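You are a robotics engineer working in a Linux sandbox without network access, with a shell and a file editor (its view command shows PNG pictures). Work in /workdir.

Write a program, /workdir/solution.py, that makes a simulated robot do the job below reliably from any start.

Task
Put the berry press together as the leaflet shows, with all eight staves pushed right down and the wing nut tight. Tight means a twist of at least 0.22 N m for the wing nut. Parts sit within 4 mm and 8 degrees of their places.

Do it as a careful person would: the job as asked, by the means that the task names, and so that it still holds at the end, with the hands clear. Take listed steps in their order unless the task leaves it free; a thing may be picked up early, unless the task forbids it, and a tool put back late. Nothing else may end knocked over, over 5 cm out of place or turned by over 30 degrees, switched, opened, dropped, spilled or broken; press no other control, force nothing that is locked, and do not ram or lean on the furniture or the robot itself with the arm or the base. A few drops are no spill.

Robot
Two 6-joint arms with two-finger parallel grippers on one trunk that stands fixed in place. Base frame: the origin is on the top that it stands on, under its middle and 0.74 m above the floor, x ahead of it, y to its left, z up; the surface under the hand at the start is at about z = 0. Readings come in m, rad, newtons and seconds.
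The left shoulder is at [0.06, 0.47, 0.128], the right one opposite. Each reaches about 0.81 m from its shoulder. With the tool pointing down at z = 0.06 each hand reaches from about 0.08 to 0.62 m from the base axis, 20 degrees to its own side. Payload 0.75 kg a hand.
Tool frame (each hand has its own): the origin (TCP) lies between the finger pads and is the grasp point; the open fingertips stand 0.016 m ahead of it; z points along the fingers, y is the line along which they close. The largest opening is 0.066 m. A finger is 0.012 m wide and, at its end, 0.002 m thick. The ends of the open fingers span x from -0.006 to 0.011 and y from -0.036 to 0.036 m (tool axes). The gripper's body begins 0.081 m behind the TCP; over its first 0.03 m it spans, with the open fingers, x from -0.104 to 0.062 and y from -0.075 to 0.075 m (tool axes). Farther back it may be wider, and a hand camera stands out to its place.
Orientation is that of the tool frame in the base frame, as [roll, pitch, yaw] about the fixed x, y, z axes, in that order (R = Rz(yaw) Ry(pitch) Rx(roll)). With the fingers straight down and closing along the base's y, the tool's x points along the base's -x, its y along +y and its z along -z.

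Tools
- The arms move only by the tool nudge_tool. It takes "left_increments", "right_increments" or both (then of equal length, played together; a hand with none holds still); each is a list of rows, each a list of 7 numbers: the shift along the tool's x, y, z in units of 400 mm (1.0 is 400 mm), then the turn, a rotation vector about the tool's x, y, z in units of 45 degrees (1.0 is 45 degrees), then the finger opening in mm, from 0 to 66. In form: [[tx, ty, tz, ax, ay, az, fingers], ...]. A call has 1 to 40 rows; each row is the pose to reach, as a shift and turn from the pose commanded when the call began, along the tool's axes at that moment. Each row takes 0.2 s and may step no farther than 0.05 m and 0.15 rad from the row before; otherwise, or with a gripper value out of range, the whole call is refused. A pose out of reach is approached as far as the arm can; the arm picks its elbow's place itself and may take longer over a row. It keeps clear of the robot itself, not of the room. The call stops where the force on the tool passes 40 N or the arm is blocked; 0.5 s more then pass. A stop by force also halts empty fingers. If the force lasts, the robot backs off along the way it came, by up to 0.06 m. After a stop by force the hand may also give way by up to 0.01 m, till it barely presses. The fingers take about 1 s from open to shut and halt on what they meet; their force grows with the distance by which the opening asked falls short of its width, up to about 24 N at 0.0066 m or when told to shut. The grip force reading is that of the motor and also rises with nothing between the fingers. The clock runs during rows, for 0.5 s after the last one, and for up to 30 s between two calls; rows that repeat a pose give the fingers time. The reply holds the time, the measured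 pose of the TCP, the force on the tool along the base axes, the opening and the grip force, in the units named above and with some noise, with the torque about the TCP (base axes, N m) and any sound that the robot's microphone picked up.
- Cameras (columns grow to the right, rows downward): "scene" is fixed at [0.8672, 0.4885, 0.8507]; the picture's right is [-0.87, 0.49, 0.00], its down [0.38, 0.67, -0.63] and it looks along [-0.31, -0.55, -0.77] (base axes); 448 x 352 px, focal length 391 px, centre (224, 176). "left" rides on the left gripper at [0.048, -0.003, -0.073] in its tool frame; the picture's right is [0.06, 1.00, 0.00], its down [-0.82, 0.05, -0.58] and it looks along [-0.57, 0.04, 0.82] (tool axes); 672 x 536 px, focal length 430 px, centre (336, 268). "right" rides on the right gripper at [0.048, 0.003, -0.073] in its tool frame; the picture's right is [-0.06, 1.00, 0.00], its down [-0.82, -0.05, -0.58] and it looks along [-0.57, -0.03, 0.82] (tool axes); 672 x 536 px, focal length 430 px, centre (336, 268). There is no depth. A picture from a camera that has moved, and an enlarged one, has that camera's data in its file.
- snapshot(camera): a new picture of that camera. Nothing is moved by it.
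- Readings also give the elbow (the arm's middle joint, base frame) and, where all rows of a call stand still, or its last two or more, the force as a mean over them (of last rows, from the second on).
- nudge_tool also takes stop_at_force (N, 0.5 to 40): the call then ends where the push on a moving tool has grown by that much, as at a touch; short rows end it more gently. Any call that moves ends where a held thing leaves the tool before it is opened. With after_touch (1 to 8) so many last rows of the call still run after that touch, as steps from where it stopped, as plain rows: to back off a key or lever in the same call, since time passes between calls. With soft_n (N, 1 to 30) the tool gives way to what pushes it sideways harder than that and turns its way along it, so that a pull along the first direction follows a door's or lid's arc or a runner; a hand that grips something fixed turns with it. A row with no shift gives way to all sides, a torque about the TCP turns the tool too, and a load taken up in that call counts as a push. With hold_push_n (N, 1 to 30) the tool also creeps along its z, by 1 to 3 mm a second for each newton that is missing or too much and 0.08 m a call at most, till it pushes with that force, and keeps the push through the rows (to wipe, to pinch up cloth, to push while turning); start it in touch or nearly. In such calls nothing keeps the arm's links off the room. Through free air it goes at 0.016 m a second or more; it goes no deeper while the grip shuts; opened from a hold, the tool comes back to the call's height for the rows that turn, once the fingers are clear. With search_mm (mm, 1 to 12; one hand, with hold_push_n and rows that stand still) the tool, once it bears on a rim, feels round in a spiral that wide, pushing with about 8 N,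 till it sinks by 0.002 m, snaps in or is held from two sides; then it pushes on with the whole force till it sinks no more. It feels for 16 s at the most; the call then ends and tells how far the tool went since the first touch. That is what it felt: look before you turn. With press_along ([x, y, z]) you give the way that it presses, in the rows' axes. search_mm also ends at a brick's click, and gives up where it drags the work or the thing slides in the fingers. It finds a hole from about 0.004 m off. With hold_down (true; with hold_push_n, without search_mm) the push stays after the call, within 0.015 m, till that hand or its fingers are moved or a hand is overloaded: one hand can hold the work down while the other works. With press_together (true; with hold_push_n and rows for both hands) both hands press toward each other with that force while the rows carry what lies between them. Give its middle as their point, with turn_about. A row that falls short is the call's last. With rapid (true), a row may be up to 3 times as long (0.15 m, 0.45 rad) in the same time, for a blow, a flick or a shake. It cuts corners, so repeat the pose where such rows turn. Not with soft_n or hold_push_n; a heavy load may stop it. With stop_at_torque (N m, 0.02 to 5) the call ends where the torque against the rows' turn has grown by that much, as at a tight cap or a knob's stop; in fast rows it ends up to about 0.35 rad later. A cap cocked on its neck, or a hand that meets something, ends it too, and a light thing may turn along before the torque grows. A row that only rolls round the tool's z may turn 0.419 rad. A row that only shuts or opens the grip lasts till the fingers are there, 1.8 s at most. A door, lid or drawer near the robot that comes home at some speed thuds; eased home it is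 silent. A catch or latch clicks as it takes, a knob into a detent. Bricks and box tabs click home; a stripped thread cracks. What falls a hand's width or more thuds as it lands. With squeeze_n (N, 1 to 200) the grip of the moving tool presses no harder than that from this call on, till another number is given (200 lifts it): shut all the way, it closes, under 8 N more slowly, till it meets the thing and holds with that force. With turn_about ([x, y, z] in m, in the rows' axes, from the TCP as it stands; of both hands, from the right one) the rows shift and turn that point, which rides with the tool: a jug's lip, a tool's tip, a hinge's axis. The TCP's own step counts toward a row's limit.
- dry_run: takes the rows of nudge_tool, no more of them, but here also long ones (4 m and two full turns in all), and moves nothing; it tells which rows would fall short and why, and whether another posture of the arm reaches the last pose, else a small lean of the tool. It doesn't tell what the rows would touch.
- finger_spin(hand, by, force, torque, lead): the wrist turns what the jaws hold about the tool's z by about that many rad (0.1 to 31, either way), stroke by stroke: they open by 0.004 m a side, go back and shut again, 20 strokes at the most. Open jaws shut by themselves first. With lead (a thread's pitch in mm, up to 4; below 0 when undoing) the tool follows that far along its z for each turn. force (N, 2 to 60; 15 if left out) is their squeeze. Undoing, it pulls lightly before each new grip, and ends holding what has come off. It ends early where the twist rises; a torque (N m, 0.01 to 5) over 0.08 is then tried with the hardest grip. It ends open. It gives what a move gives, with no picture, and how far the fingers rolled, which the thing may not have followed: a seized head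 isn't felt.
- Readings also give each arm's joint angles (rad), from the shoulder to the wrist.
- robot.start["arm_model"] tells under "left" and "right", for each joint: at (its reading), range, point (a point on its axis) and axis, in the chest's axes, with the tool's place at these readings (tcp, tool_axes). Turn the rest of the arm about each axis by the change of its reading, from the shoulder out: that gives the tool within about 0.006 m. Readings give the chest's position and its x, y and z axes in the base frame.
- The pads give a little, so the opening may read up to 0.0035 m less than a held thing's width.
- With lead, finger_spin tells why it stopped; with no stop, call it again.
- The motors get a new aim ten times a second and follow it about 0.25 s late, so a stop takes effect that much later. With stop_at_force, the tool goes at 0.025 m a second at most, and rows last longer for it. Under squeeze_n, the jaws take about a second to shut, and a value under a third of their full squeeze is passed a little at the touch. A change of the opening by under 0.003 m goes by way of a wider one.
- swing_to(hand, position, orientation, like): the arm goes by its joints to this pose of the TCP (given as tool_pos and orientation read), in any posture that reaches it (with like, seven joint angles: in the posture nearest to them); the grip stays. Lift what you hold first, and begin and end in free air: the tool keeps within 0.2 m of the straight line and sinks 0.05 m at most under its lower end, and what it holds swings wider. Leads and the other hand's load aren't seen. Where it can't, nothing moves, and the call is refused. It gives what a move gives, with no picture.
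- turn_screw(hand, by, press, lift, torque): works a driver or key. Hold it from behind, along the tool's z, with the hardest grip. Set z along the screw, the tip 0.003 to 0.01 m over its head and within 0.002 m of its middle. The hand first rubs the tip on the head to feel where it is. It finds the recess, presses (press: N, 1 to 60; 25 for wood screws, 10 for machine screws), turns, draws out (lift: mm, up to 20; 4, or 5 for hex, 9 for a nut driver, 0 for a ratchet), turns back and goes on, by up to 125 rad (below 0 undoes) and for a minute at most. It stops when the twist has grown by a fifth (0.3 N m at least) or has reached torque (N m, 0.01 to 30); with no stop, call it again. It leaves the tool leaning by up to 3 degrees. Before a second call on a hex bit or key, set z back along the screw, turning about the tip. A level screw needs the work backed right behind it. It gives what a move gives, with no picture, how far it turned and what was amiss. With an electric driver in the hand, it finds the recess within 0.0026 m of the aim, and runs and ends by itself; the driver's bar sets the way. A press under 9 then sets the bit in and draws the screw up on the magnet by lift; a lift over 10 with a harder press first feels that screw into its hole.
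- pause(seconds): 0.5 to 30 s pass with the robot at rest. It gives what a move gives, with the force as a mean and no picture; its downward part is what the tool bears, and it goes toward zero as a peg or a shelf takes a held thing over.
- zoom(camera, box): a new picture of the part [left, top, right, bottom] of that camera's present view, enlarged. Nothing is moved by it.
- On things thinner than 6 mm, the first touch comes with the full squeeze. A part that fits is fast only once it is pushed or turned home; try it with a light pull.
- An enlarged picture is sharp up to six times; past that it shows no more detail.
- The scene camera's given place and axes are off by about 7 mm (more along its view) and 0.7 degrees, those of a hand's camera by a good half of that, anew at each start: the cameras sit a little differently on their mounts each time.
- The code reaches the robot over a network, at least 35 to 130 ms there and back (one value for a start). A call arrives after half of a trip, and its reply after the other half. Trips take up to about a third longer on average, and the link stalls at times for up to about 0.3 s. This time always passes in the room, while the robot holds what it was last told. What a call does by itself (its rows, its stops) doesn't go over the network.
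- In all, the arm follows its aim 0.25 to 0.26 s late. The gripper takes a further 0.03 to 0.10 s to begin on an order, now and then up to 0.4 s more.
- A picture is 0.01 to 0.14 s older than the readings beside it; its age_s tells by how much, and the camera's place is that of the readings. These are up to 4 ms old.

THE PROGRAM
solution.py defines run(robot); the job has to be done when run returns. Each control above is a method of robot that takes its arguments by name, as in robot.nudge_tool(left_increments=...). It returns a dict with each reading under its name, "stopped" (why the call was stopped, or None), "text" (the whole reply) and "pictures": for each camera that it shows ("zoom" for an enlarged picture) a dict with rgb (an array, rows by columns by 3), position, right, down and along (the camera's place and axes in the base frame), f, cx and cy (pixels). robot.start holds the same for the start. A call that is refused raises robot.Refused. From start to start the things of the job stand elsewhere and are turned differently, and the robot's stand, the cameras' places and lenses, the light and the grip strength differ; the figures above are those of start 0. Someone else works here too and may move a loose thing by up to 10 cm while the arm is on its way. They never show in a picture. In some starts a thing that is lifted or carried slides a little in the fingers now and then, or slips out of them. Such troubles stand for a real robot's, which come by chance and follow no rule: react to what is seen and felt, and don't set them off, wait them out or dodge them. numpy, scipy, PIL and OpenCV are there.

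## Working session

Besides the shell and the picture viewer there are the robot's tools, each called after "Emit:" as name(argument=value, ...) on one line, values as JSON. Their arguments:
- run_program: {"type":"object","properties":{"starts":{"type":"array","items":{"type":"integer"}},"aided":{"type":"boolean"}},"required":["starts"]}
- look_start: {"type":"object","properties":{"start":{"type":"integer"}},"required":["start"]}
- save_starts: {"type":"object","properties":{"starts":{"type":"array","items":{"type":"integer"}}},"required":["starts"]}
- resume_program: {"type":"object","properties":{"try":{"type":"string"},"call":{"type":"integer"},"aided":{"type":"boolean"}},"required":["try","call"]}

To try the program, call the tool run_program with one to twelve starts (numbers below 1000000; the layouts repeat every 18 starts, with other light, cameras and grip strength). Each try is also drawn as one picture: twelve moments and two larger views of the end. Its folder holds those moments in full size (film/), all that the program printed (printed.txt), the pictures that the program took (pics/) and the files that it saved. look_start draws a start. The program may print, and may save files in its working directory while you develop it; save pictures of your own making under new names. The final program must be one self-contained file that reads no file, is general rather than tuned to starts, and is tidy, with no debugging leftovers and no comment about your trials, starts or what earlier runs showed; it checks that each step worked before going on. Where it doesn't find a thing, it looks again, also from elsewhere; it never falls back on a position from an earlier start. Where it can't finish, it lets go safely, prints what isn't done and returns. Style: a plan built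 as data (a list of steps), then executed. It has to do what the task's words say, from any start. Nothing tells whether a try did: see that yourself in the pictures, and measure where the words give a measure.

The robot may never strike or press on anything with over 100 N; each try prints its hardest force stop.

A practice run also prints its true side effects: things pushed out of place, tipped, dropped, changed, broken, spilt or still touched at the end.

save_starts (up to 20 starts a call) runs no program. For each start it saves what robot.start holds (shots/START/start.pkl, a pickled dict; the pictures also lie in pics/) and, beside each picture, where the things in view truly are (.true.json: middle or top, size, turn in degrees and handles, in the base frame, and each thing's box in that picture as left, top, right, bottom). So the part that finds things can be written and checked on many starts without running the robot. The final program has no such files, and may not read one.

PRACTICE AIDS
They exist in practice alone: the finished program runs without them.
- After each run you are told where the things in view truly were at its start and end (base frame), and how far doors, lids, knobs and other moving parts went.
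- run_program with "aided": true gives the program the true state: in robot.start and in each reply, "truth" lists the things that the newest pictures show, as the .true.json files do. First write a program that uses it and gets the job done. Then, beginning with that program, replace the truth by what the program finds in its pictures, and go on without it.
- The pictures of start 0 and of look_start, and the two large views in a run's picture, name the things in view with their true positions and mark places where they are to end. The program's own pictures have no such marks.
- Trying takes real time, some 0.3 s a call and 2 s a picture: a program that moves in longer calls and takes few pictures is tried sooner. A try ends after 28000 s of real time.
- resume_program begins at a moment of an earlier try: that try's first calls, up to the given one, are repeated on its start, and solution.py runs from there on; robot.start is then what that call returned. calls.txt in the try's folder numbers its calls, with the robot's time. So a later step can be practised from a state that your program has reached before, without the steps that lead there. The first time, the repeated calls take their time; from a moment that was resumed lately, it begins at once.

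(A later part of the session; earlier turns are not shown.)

```bash
cd /workdir; cat src/c_parts.py; cat src/e_belief.py
```

```text
# ---------------------------------------------------------------- the parts, the board and the hand

BOARD_TOP = 14 * MM
BOARD_SIZE = np.array([329, 819]) * MM
PAN_FLOOR, PAN_RADIUS, SPINDLE_TOP = 30 * MM, 77 * MM, 171 * MM
SLOT_RADIUS = 50.7 * MM
FINGER_TIP = 16 * MM
PAD_MIDDLE = 3 * MM


def pan_shape():
    s = Shape(3 * MM)
    outer, inner, top, bottom = PAN_RADIUS, 73 * MM, 43 * MM, 24.5 * MM
    s.solid(circle(outer, 32), bottom, PAN_FLOOR)
    s.solid(circle(inner - 4 * MM, 12), 0, bottom)
    half = np.array([1, np.tan(np.pi / 24)])
    for k in range(1, 24):
        s.solid([r * half * [1, side] for r in (inner, outer - 0.6 * MM) for side in (-1, 1)], PAN_FLOOR, top,
                turn(EZ, (k - 6) * np.pi / 12))
    for a, b in itertools.pairwise(circle(1, 144, -np.pi / 2)[5:-4]):
        out = np.r_[a + b, 0]
        for r, z, faces, kind in ((outer, top, (EZ, out), SHARP), (inner, top, (EZ, -out), SHARP),
                                  (inner, PAN_FLOOR, (EZ, -out), HOLLOW), (outer, bottom, (-EZ, out), SHARP)):
            s.edge([*a * r, z], [*b * r, z], *faces, kind)
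    for x in (-12.4, 10.4):
        s.prism(rectangle(x, x + 2, -100, -77) * MM, 23 * MM, 41 * MM)
    s.prism(rectangle(-10.4, 10.4, -100, -77) * MM, 23 * MM, 27 * MM, uprights=False)
    s.cylinder(5.9 * MM, PAN_FLOOR, SPINDLE_TOP)
    for k in range(4):
        s.prism(rectangle(62, 67, -9, 9) * MM, PAN_FLOOR, 37 * MM, turn(EZ, (k + 0.5) * np.pi / 2))
    return s.done()


def cage_shape():
    s = Shape(2.5 * MM)
    outer, inner = 59.7 * MM, 41.4 * MM
    half = np.array([1, np.tan(np.pi / 8)])
    for low, high in np.array([[-30, -18.5], [18.5, 30]]) * MM:
        for k in range(8):
            T = turn(EZ, k * np.pi / 4)
            s.solid([r * half * [1, side] for r in (inner, outer) for side in (-1, 1)], low, high, T)
            s.loop(rectangle(44.6, 56.8, -14.7, 14.7) * MM, high, 1, True, T=T)
        for z, up in ((low, -1), (high, 1)):
            s.loop(octagon(outer), z, up)
            s.loop(octagon(inner), z, up, True)
    for k in range(4):
        s.prism(rectangle(47, 60.7, -5, 5) * MM, -18.5 * MM, 18.5 * MM, turn(EZ, (k - 0.25) * np.pi / 2),
                rims=(False, False))
    for k in range(2):
        s.prism(rectangle(59.7, 82, -10.7, 10.7) * MM, 17.5 * MM, 30 * MM, turn(EZ, k * np.pi))
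    return s.done()


def stave_shape():
    s = Shape()
    big, small, shoulder, end = centred(11, 28) * MM, centred(7, 24) * MM, 38 * MM, 40 * MM
    s.hull([[*p, up * z] for outline, z in ((big, shoulder), (small, end)) for p in outline for up in (-1, 1)])
    sides = [-EY, EX, EY, -EX]
    for k in range(4):
        s.edge([*big[k], -shoulder], [*big[k], shoulder], sides[k - 1], sides[k])
        for up in (-1, 1):
            bevel = sides[k] + up * EZ
            s.edge([*big[k], up * shoulder], [*big[k - 3], up * shoulder], sides[k], bevel)
            s.edge([*small[k], up * end], [*small[k - 3], up * end], up * EZ, bevel)
    return s.done()


def ring_shape(radius, height, bore):
    s = Shape()
    s.cylinder(radius, -height / 2, height / 2)
    s.bore(bore, -height / 2, height / 2)
    return s.done()


def plate_shape():
    s = Shape()
    s.cylinder(39 * MM, -17 * MM, -5 * MM)
    s.cylinder(16 * MM, -5 * MM, 17 * MM, rims=(False, True))
    s.loop(circle(16 * MM, 40), -5 * MM, 1, kind=HOLLOW)
    s.bore(7.6 * MM, -17 * MM, 17 * MM)
    return s.done()


def block_shape():
    s = Shape()
    s.prism(centred(72, 30) * MM, -8 * MM, 8 * MM)
    s.bore(7 * MM, -8 * MM, 8 * MM)
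    return s.done()


def nut_shape():
    s = Shape()
    s.cylinder(13 * MM, -9 * MM, 9 * MM)
    s.bore(6.3 * MM, -9 * MM, 9 * MM)
    wing = np.array([[11, -6], [26, -0.6], [28.5, 17.3], [21, 18.9], [11, 8.6]]) * MM
    for k in range(2):
        s.prism(wing, -3.25 * MM, 3.25 * MM, turn(EZ, k * np.pi) @ turn(EX, np.pi / 2))
    return s.done()


def press_shape():
    """The room that the finished press takes up, however it is turned."""
    s = Shape(8 * MM)
    for radius, low, high in ((84, 0, 88), (60, 88, 108), (40, 108, 160), (8, 160, 172)):
        s.solid(circle(radius * MM), low * MM, high * MM)
    return s.done()


def board_shape():
    s = Shape(10 * MM)
    s.prism(centred(*BOARD_SIZE), 0, BOARD_TOP)
    return s.done()


def leaflet_shape(width=0.419, length=0.302, lean=29 * DEG, foot=0.19):
    """The leaflet's frame lies under the middle of its lower edge, with x towards the board."""
    s = Shape(10 * MM)
    face = turn(EY, np.pi / 2 - lean)
    s.prism(rectangle(-length, 0, -width / 2, width / 2), -2 * MM, 0, face, rims=(False, True), uprights=False)
    for y in np.linspace(-width / 2, width / 2, 20)[:-1]:
        s.solid(rectangle(-length, 0, y, y + width / 19), -2 * MM, -1 * MM, face)
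    s.solid(rectangle(-foot, 0, -width / 2, width / 2), 0, 2 * MM)
    return s.done()


def finger_shape(side):
    """A finger at zero opening, in the tool's frame; side is the sign of its y."""
    def corner(back, front, outer):
        x = PAD_MIDDLE + (5.8 * MM + 0.205 * back if front else -5.8 * MM - 0.345 * back)
        return np.array([x, side * (min(1.2 * MM + 0.4 * back, 27 * MM) if outer else 0.087 * back), FINGER_TIP - back])

    s = Shape(1 * MM)
    for a, b in (((0, 1, 1), (40 * MM, 1, 1)), ((0, 0, 0), (40 * MM, 0, 0)), ((0, 1, 0), (0, 0, 0))):
        s.edge(corner(*a), corner(*b), EX, EX)
    s.hull([corner(back, front, outer) for back in (0, 65 * MM) for front in (0, 1) for outer in (0, 1)])
    s.solid(rectangle(-31, 30, side * 5, side * 28) * MM, -80 * MM, -49 * MM)
    return s.done()


def palm_shape():
    """The rail, the two cameras and the wrist, each somewhat larger than it is."""
    s = Shape(10 * MM)
    for outline, low, high in (((-36, 36, -78, 78), -116, -80), ((-108, -36, -27, 27), -145, -78),
                               ((36, 62, -17, 17), -111, -70), ((-45, 45, -40, 40), -225, -116)):
        s.solid(rectangle(*outline) * MM, low * MM, high * MM)
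    return s.done()


def link_shape():
    s = Shape(15 * MM)
    s.solid(octagon(42 * MM), -0.03, 0.33)
    return s.done()


PRESS, BOARD, LEAFLET, PALM, LINK = press_shape(), board_shape(), leaflet_shape(), palm_shape(), link_shape()
FINGERS = {side: finger_shape(side) for side in (-1, 1)}

UPRIGHT, FLIPPED = np.eye(4), turn(EX, np.pi)
X_UP, Y_UP = turn(EY, -np.pi / 2), turn(EX, np.pi / 2)


@dataclass(eq=False)
class Kind:
    name: str
    shape: Shape
    fold: int                 # it looks the same this many times in a turn about its z; 0 if it is round
    flips: bool               # it looks the same upside down
    rests: list               # the ways it can lie on a flat top, the wanted one first
    tint: tuple               # its colour against the board's (lightness, redness, yellowness), and the leeway in each
    leans: tuple = ()         # tilts at which it may lie on the board's edge
    twins: int = 1            # it looks much the same this many times within one fold

    def height(self, axes):
        """How high its origin is when it stands on a flat top, turned like this."""
        return -(self.shape.corners @ axes[2, :3]).min()

    def likes(self, round_fold=24):
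        """The turns that leave it looking the same."""
        fold = self.fold or round_fold
        return [turn(EZ, 2 * np.pi * k / fold) @ flip for flip in (UPRIGHT, FLIPPED)[:1 + self.flips]
                for k in range(fold)]


PAN = Kind("pan", pan_shape(), 1, False, [UPRIGHT], ((-0.7, 0.95, -0.3), (0.6, 0.35, 0.25)), twins=72)
CAGE = Kind("cage", cage_shape(), 2, False, [UPRIGHT], ((-0.2, -0.2, -0.35), (0.8, 0.2, 0.25)), (9 * DEG,), twins=4)
STAVE = Kind("stave", stave_shape(), 2, True, [X_UP, Y_UP], ((-0.25, 0.02, -0.14), (0.7, 0.13, 0.16)), (20 * DEG,))
TUBE = Kind("drain tube", ring_shape(13 * MM, 50 * MM, 8.2 * MM), 0, True, [UPRIGHT, X_UP],
            ((-0.1, -0.19, -0.4), (0.7, 0.13, 0.14)), (18 * DEG,))
PLATE = Kind("pressing plate", plate_shape(), 0, False, [UPRIGHT], ((-0.1, 0.04, 0.02), (0.6, 0.14, 0.18)), (14 * DEG,))
BLOCK = Kind("pressing block", block_shape(), 2, True, [UPRIGHT, Y_UP], ((-0.4, 0.22, -0.07), (0.7, 0.15, 0.17)),
             (15 * DEG, 29 * DEG))
COLLAR = Kind("thrust collar", ring_shape(17 * MM, 10 * MM, 7.8 * MM), 0, True, [UPRIGHT],
              ((-0.3, 0.0, 0.48), (0.8, 0.2, 0.25)), (30 * DEG, 50 * DEG))
NUT = Kind("wing nut", nut_shape(), 2, False, [UPRIGHT], ((-1.4, -0.21, -0.42), (0.7, 0.2, 0.2)))


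# ---------------------------------------------------------------- what is known, and how well

class Belief:
    """One Kalman filter over the errors of the arms, the cameras and the things."""

    def __init__(self):
        self.spread, self.members = np.zeros((0, 0)), []

    def add(self, member, spread):
        start = len(self.spread)
        self.spread = np.pad(self.spread, (0, len(spread)))
        self.spread[start:, start:] = spread
        self.members.append(member)
        return slice(start, len(self.spread))

    def blank(self):
        return np.zeros((6, len(self.spread)))

    def redefine(self, span, rates, noise):
        """The errors in span become rates @ errors, plus new noise."""
        mixed = rates @ self.spread
        self.spread[span], self.spread[:, span] = mixed, mixed.T
        self.spread[span, span] = mixed @ rates.T + noise

    def absorb(self, rates, before, step, after):
        """Takes in that rates @ errors, with the spread before, turned out as step with the spread after."""
        gain = np.linalg.solve(before, rates @ self.spread).T
        self.spread -= gain @ (before - after) @ gain.T
        self.spread = (self.spread + self.spread.T) / 2
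        change = gain @ step
        for member in self.members:
            member.correct(change[member.span])

    def measure(self, rates, value, deviations):
        before = rates @ self.spread @ rates.T + np.diag(np.square(deviations))
        self.absorb(rates, before, value, 0 * before)


class Frame:
    """A pose that is known roughly, in the base frame or riding on a parent."""

    def __init__(self, belief, parent, local, spread):
        self.belief, self.parent, self.local = belief, parent, local
        self.span = belief.add(self, spread)

    def correct(self, change):
        self.local = nudged(self.local, change)

    @property
    def pose(self):
        return self.local if self.parent is None else self.parent.pose @ self.local

    @property
    def position(self):
        return self.pose[:3, 3]

    def parent_axes(self):
        return np.eye(6) if self.parent is None else np.kron(np.eye(2), self.parent.pose[:3, :3])

    def rates_on(self, parent):
        """How a point here would move with the belief's errors if it rode on parent."""
        return self.belief.blank() if parent is None else carry(parent.pose[:3, 3], self.position) @ parent.rates()

    def rates(self):
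        rates = self.rates_on(self.parent)
        rates[:, self.span] += self.parent_axes()
        return rates

    def put(self, T, spread, parent=None):
        """Forgets the old pose: it is at T, with that spread (base axes) against the parent."""
        self.parent, self.local = parent, T if parent is None else inv(parent.pose) @ T
        self.belief.redefine(self.span, self.belief.blank(), 0)
        self.loosen(spread)

    def attach(self, parent):
        T, rates = self.pose, self.rates() - self.rates_on(parent)
        self.parent, self.local = parent, T if parent is None else inv(parent.pose) @ T
        self.belief.redefine(self.span, self.parent_axes().T @ rates, 0)

    def loosen(self, spread):
        self.belief.spread[self.span, self.span] += self.parent_axes().T @ spread @ self.parent_axes()


class Thing(Frame):
    def __init__(self, belief, kind):
        super().__init__(belief, None, np.eye(4), np.zeros((6, 6)))
        self.kind, self.shape = kind, kind.shape
        self.seen = self.found = self.fitted = False
        self.left_at = []

    @property
    def body(self):
        return self.shape, self.pose
```

```bash
cd /workdir; grep -n "^def \|^class \|    def " src/a_geometry.py src/b_shapes.py src/d_vision.py src/f_finding.py; sed -n '/^def fit/,$p' src/d_vision.py; cat my/ed.py my/lg.sh my/mock.py
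```

```text
src/a_geometry.py:18:class Trouble(Exception):
src/a_geometry.py:24:def rot(vector):
src/a_geometry.py:28:def rotvec(matrix):
src/a_geometry.py:35:def pose(position=(0, 0, 0), axes=None):
src/a_geometry.py:43:def shift(x=0.0, y=0.0, z=0.0):
src/a_geometry.py:47:def turn(axis, angle):
src/a_geometry.py:51:def inv(T):
src/a_geometry.py:55:def apply(T, points):
src/a_geometry.py:59:def nudged(T, step):
src/a_geometry.py:64:def step_between(A, B):
src/a_geometry.py:69:def moved(T, offset):
src/a_geometry.py:73:def norm(v):
src/a_geometry.py:77:def unit(v):
src/a_geometry.py:82:def skew(v):
src/a_geometry.py:86:def cross(a, b):
src/a_geometry.py:90:def carry(origin, new_origin):
src/a_geometry.py:97:def wrap(angle, period=2 * np.pi):
src/a_geometry.py:101:def heading_of(v):
src/a_geometry.py:105:def angle_between(a, b):
src/a_geometry.py:109:def aligning(a, b):
src/a_geometry.py:114:def spread_of(shifts, turns, axes=np.eye(3)):
src/b_shapes.py:8:class Shape:
src/b_shapes.py:11:    def __init__(self, spacing=1.3 * MM):
src/b_shapes.py:15:    def edge(self, a, b, face1, face2, kind=SHARP, T=np.eye(4)):
src/b_shapes.py:21:    def loop(self, outline, z, up, hole=False, kind=SHARP, T=np.eye(4)):
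src/b_shapes.py:27:    def hull(self, corners):
src/b_shapes.py:31:    def solid(self, outline, low, high, T=np.eye(4)):
src/b_shapes.py:34:    def prism(self, outline, low, high, T=np.eye(4), smooth=False, rims=(True, True), uprights=True):
src/b_shapes.py:44:    def cylinder(self, radius, low, high, rims=(True, True)):
src/b_shapes.py:48:    def bore(self, radius, low, high):
src/b_shapes.py:53:    def done(self):
src/b_shapes.py:68:    def facing(self, eye):
src/b_shapes.py:75:    def hides(self, points, eye, grow=-0.3 * MM):
src/b_shapes.py:84:    def distance(self, T, points, far=0.05):
src/b_shapes.py:94:def skin_of(corners, spacing=6 * MM):
src/b_shapes.py:101:def thinned(points, cell):
src/b_shapes.py:105:def circle(radius, count=24, start=0.0):
src/b_shapes.py:110:def octagon(apothem):
src/b_shapes.py:114:def rectangle(x0, x1, y0, y1):
src/b_shapes.py:118:def centred(length, width):
src/d_vision.py:9:class View:
src/d_vision.py:12:    def __init__(self, rgb, f, centre, camera, mask=None):
src/d_vision.py:19:    def of(picture):
src/d_vision.py:24:    def part(self, pixels, border, shrink=1):
src/d_vision.py:37:    def eye(self):
src/d_vision.py:40:    def project(self, points):
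src/d_vision.py:44:    def on_level(self, pixels, z):
src/d_vision.py:49:    def shows(self, pixels, border=3):
src/d_vision.py:54:    def pixel_rates(self, points):
src/d_vision.py:61:    def gradients(self):
src/d_vision.py:69:    def edge_maps(self, blur):
src/d_vision.py:90:    def edges_across(self, pixels, normals, reach):
src/d_vision.py:108:def unhidden(points, eye, others):
src/d_vision.py:121:def visible_edges(view, shape, T, others=(), most=700, clipped=True):
src/d_vision.py:136:def direction_bins(normals):
src/d_vision.py:140:def gather(view, bodies, step, origin, others):
src/d_vision.py:150:def search(view, pixels, normals, rates, count=2500):
src/d_vision.py:161:    def merit(tries, blur):
src/d_vision.py:166:    def distinct(tries, merits, apart, most):
src/d_vision.py:191:class Fit:
src/d_vision.py:199:def score_of(normals, strengths, gaps):
src/d_vision.py:207:def polish(view, bodies, origin, spread, step, others):
src/d_vision.py:226:def fit(view, bodies, origin, spread, others=()):
src/f_finding.py:8:def beyond_board(board, points):
src/f_finding.py:13:def tints(rgb):
src/f_finding.py:18:def board_tint(view, board):
src/f_finding.py:25:def likeness(kind, rgb, reference):
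src/f_finding.py:32:def face_pixels(view, shape, T, count=50):
src/f_finding.py:38:def mouth_pixel(view, shape, T):
src/f_finding.py:46:def dark_spots(view, scale):
src/f_finding.py:53:def outline_of(view, shape, T):
src/f_finding.py:57:def lying_ways(kind, board, place):
src/f_finding.py:72:def candidates_in_cell(view, kinds, board, place, reference):
src/f_finding.py:86:    def windows(maps):
src/f_finding.py:90:    def starts(pixels):
src/f_finding.py:93:    def merits(kind, T, suits):
src/f_finding.py:119:def shared(outline, other):
src/f_finding.py:124:def covered(view, bodies):
src/f_finding.py:136:def best_twin(view, kind, T, others):
src/f_finding.py:140:    def score(twin):
src/f_finding.py:148:def colour_score(view, kind, T, reference):
src/f_finding.py:163:def refined(view, kind, T, board, others, reference):
src/f_finding.py:177:def spot(view, wanted, board, places, others):
def fit(view, bodies, origin, spread, others=()):
    """Moves bodies [(shape, pose)] as one, within the spread of a step about origin, to match the view."""
    root = np.linalg.cholesky(spread)
    pixels, normals, rates = gather(view, bodies, np.zeros(6), origin, others)
    if len(pixels) < 12:
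        return Fit(np.zeros(6), spread)
    rates = rates @ root
    near = view.part(pixels, 25 + 3 * np.sqrt((rates ** 2).sum(2).max()))
    steps = search(near, pixels + near.centre - view.centre, normals, rates) @ root.T
    fits = [polish(near, bodies, origin, spread, step, others) for step in steps]
    most = max(f.count for f in fits) + 1
    return max(fits, key=lambda f: f.score * (f.count / most) ** 0.3 - 0.003 * f.step @ np.linalg.solve(spread, f.step))
import glob
def sub(key,*pairs):
    p=glob.glob(f'/workdir/src/{key}_*.py')[0] if len(key)==1 else key
    s=open(p).read()
    for a,b in zip(pairs[::2],pairs[1::2]):
        assert s.count(a)==1,(p,s.count(a),a[:70])
        s=s.replace(a,b)
    open(p,'w').write(s)
def between(key,start,end,new):
    p=glob.glob(f'/workdir/src/{key}_*.py')[0] if len(key)==1 else key
    s=open(p).read(); assert s.count(start)==1,(s.count(start),start)
    i=s.index(start); j=s.index(end,i+len(start)) if end else len(s)
    open(p,'w').write(s[:i]+new+s[j:])
#!/bin/bash
# lg.sh RUN FROMSTEP [grep -v pattern]
awk "/==== step $2 /{p=1} p" /workdir/runs/$1/log.txt | grep -v "took\|n0 \|${3:-ZZZ}" | sed 's/ dq \[[^]]*\]//; s/ sd \[[^]]*\]//; s/  */ /g; s/^\[[0-9]* [0-9]*\]//; s/\[ /[/g; s/ \]/]/g' | cut -c1-${W:-170}
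from vis import *
import traceback
cams=pickle.load(open('cams.pkl','rb'))
NAME={PAN:'press pan',CAGE:'stave cage',STAVE:'oak stave',TUBE:'drain tube',PLATE:'pressing plate',BLOCK:'pressing block',COLLAR:'thrust collar',NUT:'wing nut'}
class Mock:
    class Refused(Exception): pass
    def __init__(s,d): s.start=d; s.calls=0; s.rows=0
def mcall(a,control,**k):
    a.robot.calls+=1; rows=k.get(a.name+'_increments',[]); a.robot.rows+=len(rows)
    a.q=a.goal.copy(); a.width=a.opening if a.opening>0 else (a.hold.width if a.held else a.expect)
    return dict(stopped=None)
Arm.call=mcall
Arm.snapshot=lambda a:None
World.look=lambda *a,**k:None
World.see=lambda *a,**k:True
Assembly.see_press=lambda *a,**k:True
def msearch(w,things):
    for t in things: t.found=True
Handling.search=msearch
_so=Handling.shut_on
def so(w,arm,thing,spot): arm.expect=spot.width; return _so(w,arm,thing,spot)
Handling.shut_on=so
Assembly.is_seated=lambda *a:True
Assembly.start_thread=lambda *a:True
LOG=[]
_pick=Handling.pick
def pk(w,arm,thing,g):
    if thing.kind is not STAVE or g.cost>.3: LOG.append('%s:%s(t%.0f s%.0f)'%(arm.name[0].upper(),thing.kind.name.split()[-1],angle_between((thing.pose@g.tool)[:3,2],-EZ)/DEG,slant(thing.kind,g.held)/DEG))
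    return _pick(w,arm,thing,g)
Handling.pick=pk
_pd=Handling.put_down
def pd(w,arm,goal): LOG.append('->%.2f,%.2f'%tuple(goal[:2,3])); return _pd(w,arm,goal)
Handling.put_down=pd
def make(st):
    d=pickle.load(open(f'/workdir/shots/{st}/start.pkl','rb')); job=Assembly(Mock(d)); F=cams[st][1]; T=truths(st)
    job.find_board(); b=job.board.pose; board=pose([*apply(F,[.0557,-.2465,0])[:2],0],F)
    job.leaflet=board@inv(b)@job.leaflet; job.board.put(board,np.zeros((6,6)))
    
    det=pickle.load(open(f'/tmp/det{st}.pkl','rb'))
    for kind in KIT:
        for thing,t in zip(job.all(kind),T[NAME[kind]]):
            c=np.array(t['centre'])
            if kind is PAN: P=pan_pose(t)
            elif kind is STAVE: P=pose([*c[:2],.0195],board@X_UP)
            else:
                m=[m for m in det if m[1]==kind.name and norm(m[2][:3,3]-c)<.025]
                R=max(m,key=lambda m:m[0])[2] if m else np.eye(4) if kind is not PLATE else turn(EX,.26)
                P=pose(c-R[:3,:3]@kind.shape.middle,R)
            thing.put(P,spread_of(1*MM,2*DEG)); thing.found=thing.seen=True; job.ground(thing)
    for a in job.arms: a.expect=.0118
    return job
def why(w,arm,goal):
    def gaps(q):
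        B=arm.bodies(q,max(arm.width,arm.opening)); N=['f','f','palm','upper','fore']
        if arm.held: B.append((arm.held.shape,B[2][1]@arm.held.local)); N.append('held')
        O=[(t.kind.name.split()[-1],[t.body]) for t in w.things if t is not arm.held]+[('leaflet',[(LEAFLET,w.leaflet)])]+[('arm',a.bodies()) for a in w.arms if a is not arm]
        g=min((Obstacles(b,w.board.pose).gap([x]),n,m) for m,b in O for n,x in zip(N,B)); return '%.0f %s/%s at %s'%(g[0]*1e3,*g[1:],arm.pose_at(q)[:3,3].round(2)),g[0]
    print('  start',gaps(arm.q)[0],'goal',gaps(goal)[0],arm.q.round(1),goal.round(1))
    for h in (.1,.27):
        C=[arm.q,arm.raised(arm.q,h),arm.raised(goal,h),goal]
        print('  ',h,[min((gaps(q) for q in np.linspace(a,b,6)),key=lambda g:g[1])[0] for a,b in itertools.pairwise(C)])
_route=Handling.route
def rt(w,arm,goal):
    try: return _route(w,arm,goal)
    except Trouble: why(w,arm,goal); raise
Handling.route=rt
if __name__=='__main__':
  for st in map(int,sys.argv[1:]):
    LOG.clear(); t0=time.time(); job=make(st)
    try:
        for a in job.arms: job.rest(a)
        for step in make_plan()[1:]:
            if 'tight' in step.name: continue
            for n in range(3):
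                try:
                    step.do(job,*step.arguments)
                    if step.arguments or job.pan_is_near(): break
                    LOG.append('towed to %s'%job.pan.position.round(2))
                except Trouble as e:
                    if n==2: raise
                    LOG.append('[%s]'%e)
            if not step.arguments: job.pan_is_near(); LOG.append('SITE %s'%job.site[:2].round(2))
        LOG.append('OK')
    except Trouble as e: LOG.append('FAIL %s: %s %s'%(step.name,e,[f.name for f in traceback.extract_tb(e.__traceback__)][1:]))
    print(st,'%.0fs %d calls %d rows'%(time.time()-t0,job.robot.calls,job.robot.rows),' '.join(LOG),flush=True)
```

```bash
cd /workdir; ls runs/016_start3 | grep -v "view\|ck" ; grep "TWIST\|PULL\|NUT rise\|stop_at" runs/016_start3/log.txt | cut -c1-230; sed -n '/^def unhidden/,/^def direction_bins/p' src/d_vision.py; cat my/ck.py my/dg.py
```

```text
calls.txt
film
film.png
log.txt
pics
printed.txt
sees.pkl
solution.py
wrench.txt
[186 485] nudge_tool {'stop_at_torque': 0.25} | None | ["right joints allow a turn about the tool's z of: [2.967, -2.967]"]
[187 490] nudge_tool {'stop_at_torque': 0.25} | None | ["right joints allow a turn about the tool's z of: [0.349, -5.585]"]
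[188 491] nudge_tool {'stop_at_torque': 0.25} | None | ["right joints allow a turn about the tool's z of: [0.175, -5.76]"]
[188 491] TWIST 5.61 q5 2.780 lag 0.014 [ 9.7   6.7   0.4  -0.13 -0.01  0.04] z 198.4
[189 493] PULL 0.3
[199 512] nudge_tool {'stop_at_torque': 0.25} | None | ["right joints allow a turn about the tool's z of: [1.047, -4.887]"]
[200 515] nudge_tool {'stop_at_torque': 0.25} | None | ["right joints allow a turn about the tool's z of: [0.175, -5.76]"]
[200 515] TWIST 3.64 q5 2.788 lag 0.012 [ 3.6   2.   -0.5  -0.14  0.14  0.07] z 198.8
[203 518] NUT rise 8.3
[211 537] nudge_tool {'stop_at_torque': 0.25} | None | ["right joints allow a turn about the tool's z of: [2.967, -2.967]"]
[212 542] nudge_tool {'stop_at_torque': 0.25} | None | ["right joints allow a turn about the tool's z of: [0.349, -5.585]"]
[213 543] nudge_tool {'stop_at_torque': 0.25} | None | ["right joints allow a turn about the tool's z of: [0.175, -5.76]"]
[213 543] TWIST 5.60 q5 2.797 lag 0.003 [ 6.2   3.9  -1.2   0.07  0.01  0.03] z 198.4
[216 546] NUT rise 6.7
[223 563] nudge_tool {'stop_at_torque': 0.25} | None | ["right joints allow a turn about the tool's z of: [1.396, -4.538]"]
[224 566] nudge_tool {'stop_at_torque': 0.25} | None | ["right joints allow a turn about the tool's z of: [0.175, -5.76]"]
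[224 566] TWIST 3.97 q5 2.789 lag 0.011 [ 6.3   3.4  -0.8  -0.13  0.21  0.03] z 197.6
[227 569] NUT rise 5.7
[234 586] nudge_tool {'stop_at_torque': 0.25} | None | ["right joints allow a turn about the tool's z of: [2.967, -2.967]"]
[235 591] nudge_tool {'stop_at_torque': 0.25} | None | ["right joints allow a turn about the tool's z of: [0.349, -5.585]"]
[236 592] nudge_tool {'stop_at_torque': 0.25} | None | ["right joints allow a turn about the tool's z of: [0.175, -5.76]"]
[236 592] TWIST 5.56 q5 2.798 lag 0.003 [ 9.2   5.8   0.   -0.03  0.1   0.  ] z 193.8
[239 595] NUT rise 3.9
[245 611] nudge_tool {'stop_at_torque': 0.25} | None | ["right joints allow a turn about the tool's z of: [1.396, -4.538]"]
[246 614] nudge_tool {'stop_at_torque': 0.25} | None | ["right joints allow a turn about the tool's z of: [0.175, -5.76]"]
[246 614] TWIST 3.97 q5 2.791 lag 0.010 [11.2   6.2   4.8  -0.22  0.26  0.01] z 191.8
[249 617] NUT rise 3.1
[256 634] nudge_tool {'stop_at_torque': 0.25} | None | ["right joints allow a turn about the tool's z of: [2.967, -2.967]"]
[257 639] nudge_tool {'stop_at_torque': 0.25} | None | ["right joints allow a turn about the tool's z of: [0.349, -5.585]"]
[258 640] nudge_tool {'stop_at_torque': 0.25} | None | ["right joints allow a turn about the tool's z of: [0.175, -5.76]"]
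[258 640] TWIST 5.60 q5 2.790 lag 0.009 [ 8.    4.7   2.5  -0.01  0.43  0.07] z 190.9
[261 643] NUT rise 1.7
[274 669] nudge_tool {'stop_at_torque': 0.25} | None | ["right joints allow a turn about the tool's z of: [1.396, -4.538]"]
[275 672] nudge_tool {'stop_at_torque': 0.25} | None | ["right joints allow a turn about the tool's z of: [0.175, -5.76]"]
[275 672] TWIST 3.97 q5 2.788 lag 0.011 [ 8.5   4.3   0.5  -0.27  0.18  0.08] z 190.2
[278 675] NUT rise 0.5
[285 690] nudge_tool {'stop_at_torque': 0.25} | stopped in row 7 (right hand): the torque grew by the amount asked; the commanded pose is now the measured one | ["right joints allow a turn about the tool's z of: [5.061, -0.873]", 
[285 690] TWIST 5.52 q5 -1.998 lag 0.003 [-3.3  -1.5  -0.7   0.25 -0.17 -0.26] z 190.8
[286 691] TWIST 0.03 q5 -2.000 lag 0.035 [-4.4  -3.2   0.2   0.37 -0.22  0.04] z 190.8
[287 692] TWIST 0.03 q5 -1.998 lag 0.063 [ 4.8   2.1   3.3  -0.07  0.33  0.3 ] z 190.7
[288 693] TWIST 0.03 q5 -1.984 lag 0.079 [ 5.2   2.3   5.1  -0.06  0.33  0.42] z 190.7
[291 696] NUT rise 0.1
def unhidden(points, eye, others):
    """Which points none of the other bodies [(shape, pose)] hides from the eye."""
    keep = np.ones(len(points), bool)
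    rays = unit(points - eye)
    for shape, T in others:
        middle = apply(T, shape.middle) - eye
        near = keep & (middle @ middle - (rays @ middle) ** 2 < shape.radius ** 2)
        if near.any():
            back = inv(T)
            keep[near] = ~shape.hides(apply(back, points[near]), apply(back, eye))
    return keep


def visible_edges(view, shape, T, others=(), most=700, clipped=True):
    """Edge points of a shape at T that the view shows, a few pixels apart: positions, pixels, normals and rates."""
    chosen = np.flatnonzero(shape.facing(apply(inv(T), view.eye)))
    chosen = chosen[(apply(T, shape.points[chosen]) - view.eye) @ view.camera[:3, 2] > 0.02]
    points = apply(T, shape.points[chosen])
    rates = view.pixel_rates(points)
    along = np.einsum("nij,nj->ni", rates, shape.strides[chosen] @ T[:3, :3].T)
    shares = np.minimum(1, np.linalg.norm(along, axis=1) / 2.2)
    if clipped:
        shares *= view.shows(view.project(points))
    keep = shape.lots[chosen] < shares * min(1, most / (shares.sum() + 1))
    keep[keep] = unhidden(points[keep], view.eye, [(shape, T), *others])
    return points[keep], view.project(points[keep]), unit(along[keep, ::-1] * [-1, 1]), rates[keep]


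def direction_bins(normals):
from vis import *
import pickle
class _Robot:
    class Refused(Exception): pass
_G=globals()
class _U(pickle.Unpickler):
    def persistent_load(s,p): return _Robot() if p[0]=='robot' else _G[p[1]] if p[0]=='g' else _G[p[1]].shape
def ck(run,k): return _U(open(glob.glob(f'/workdir/runs/{run}/ck{k}.pkl')[0],'rb')).load()[0]
from ck import *
exec(open('t4.py').read().split('import collections')[1].split('_r=Assembly')[0])
def loadjob(run,k): return ck(run,k)
```

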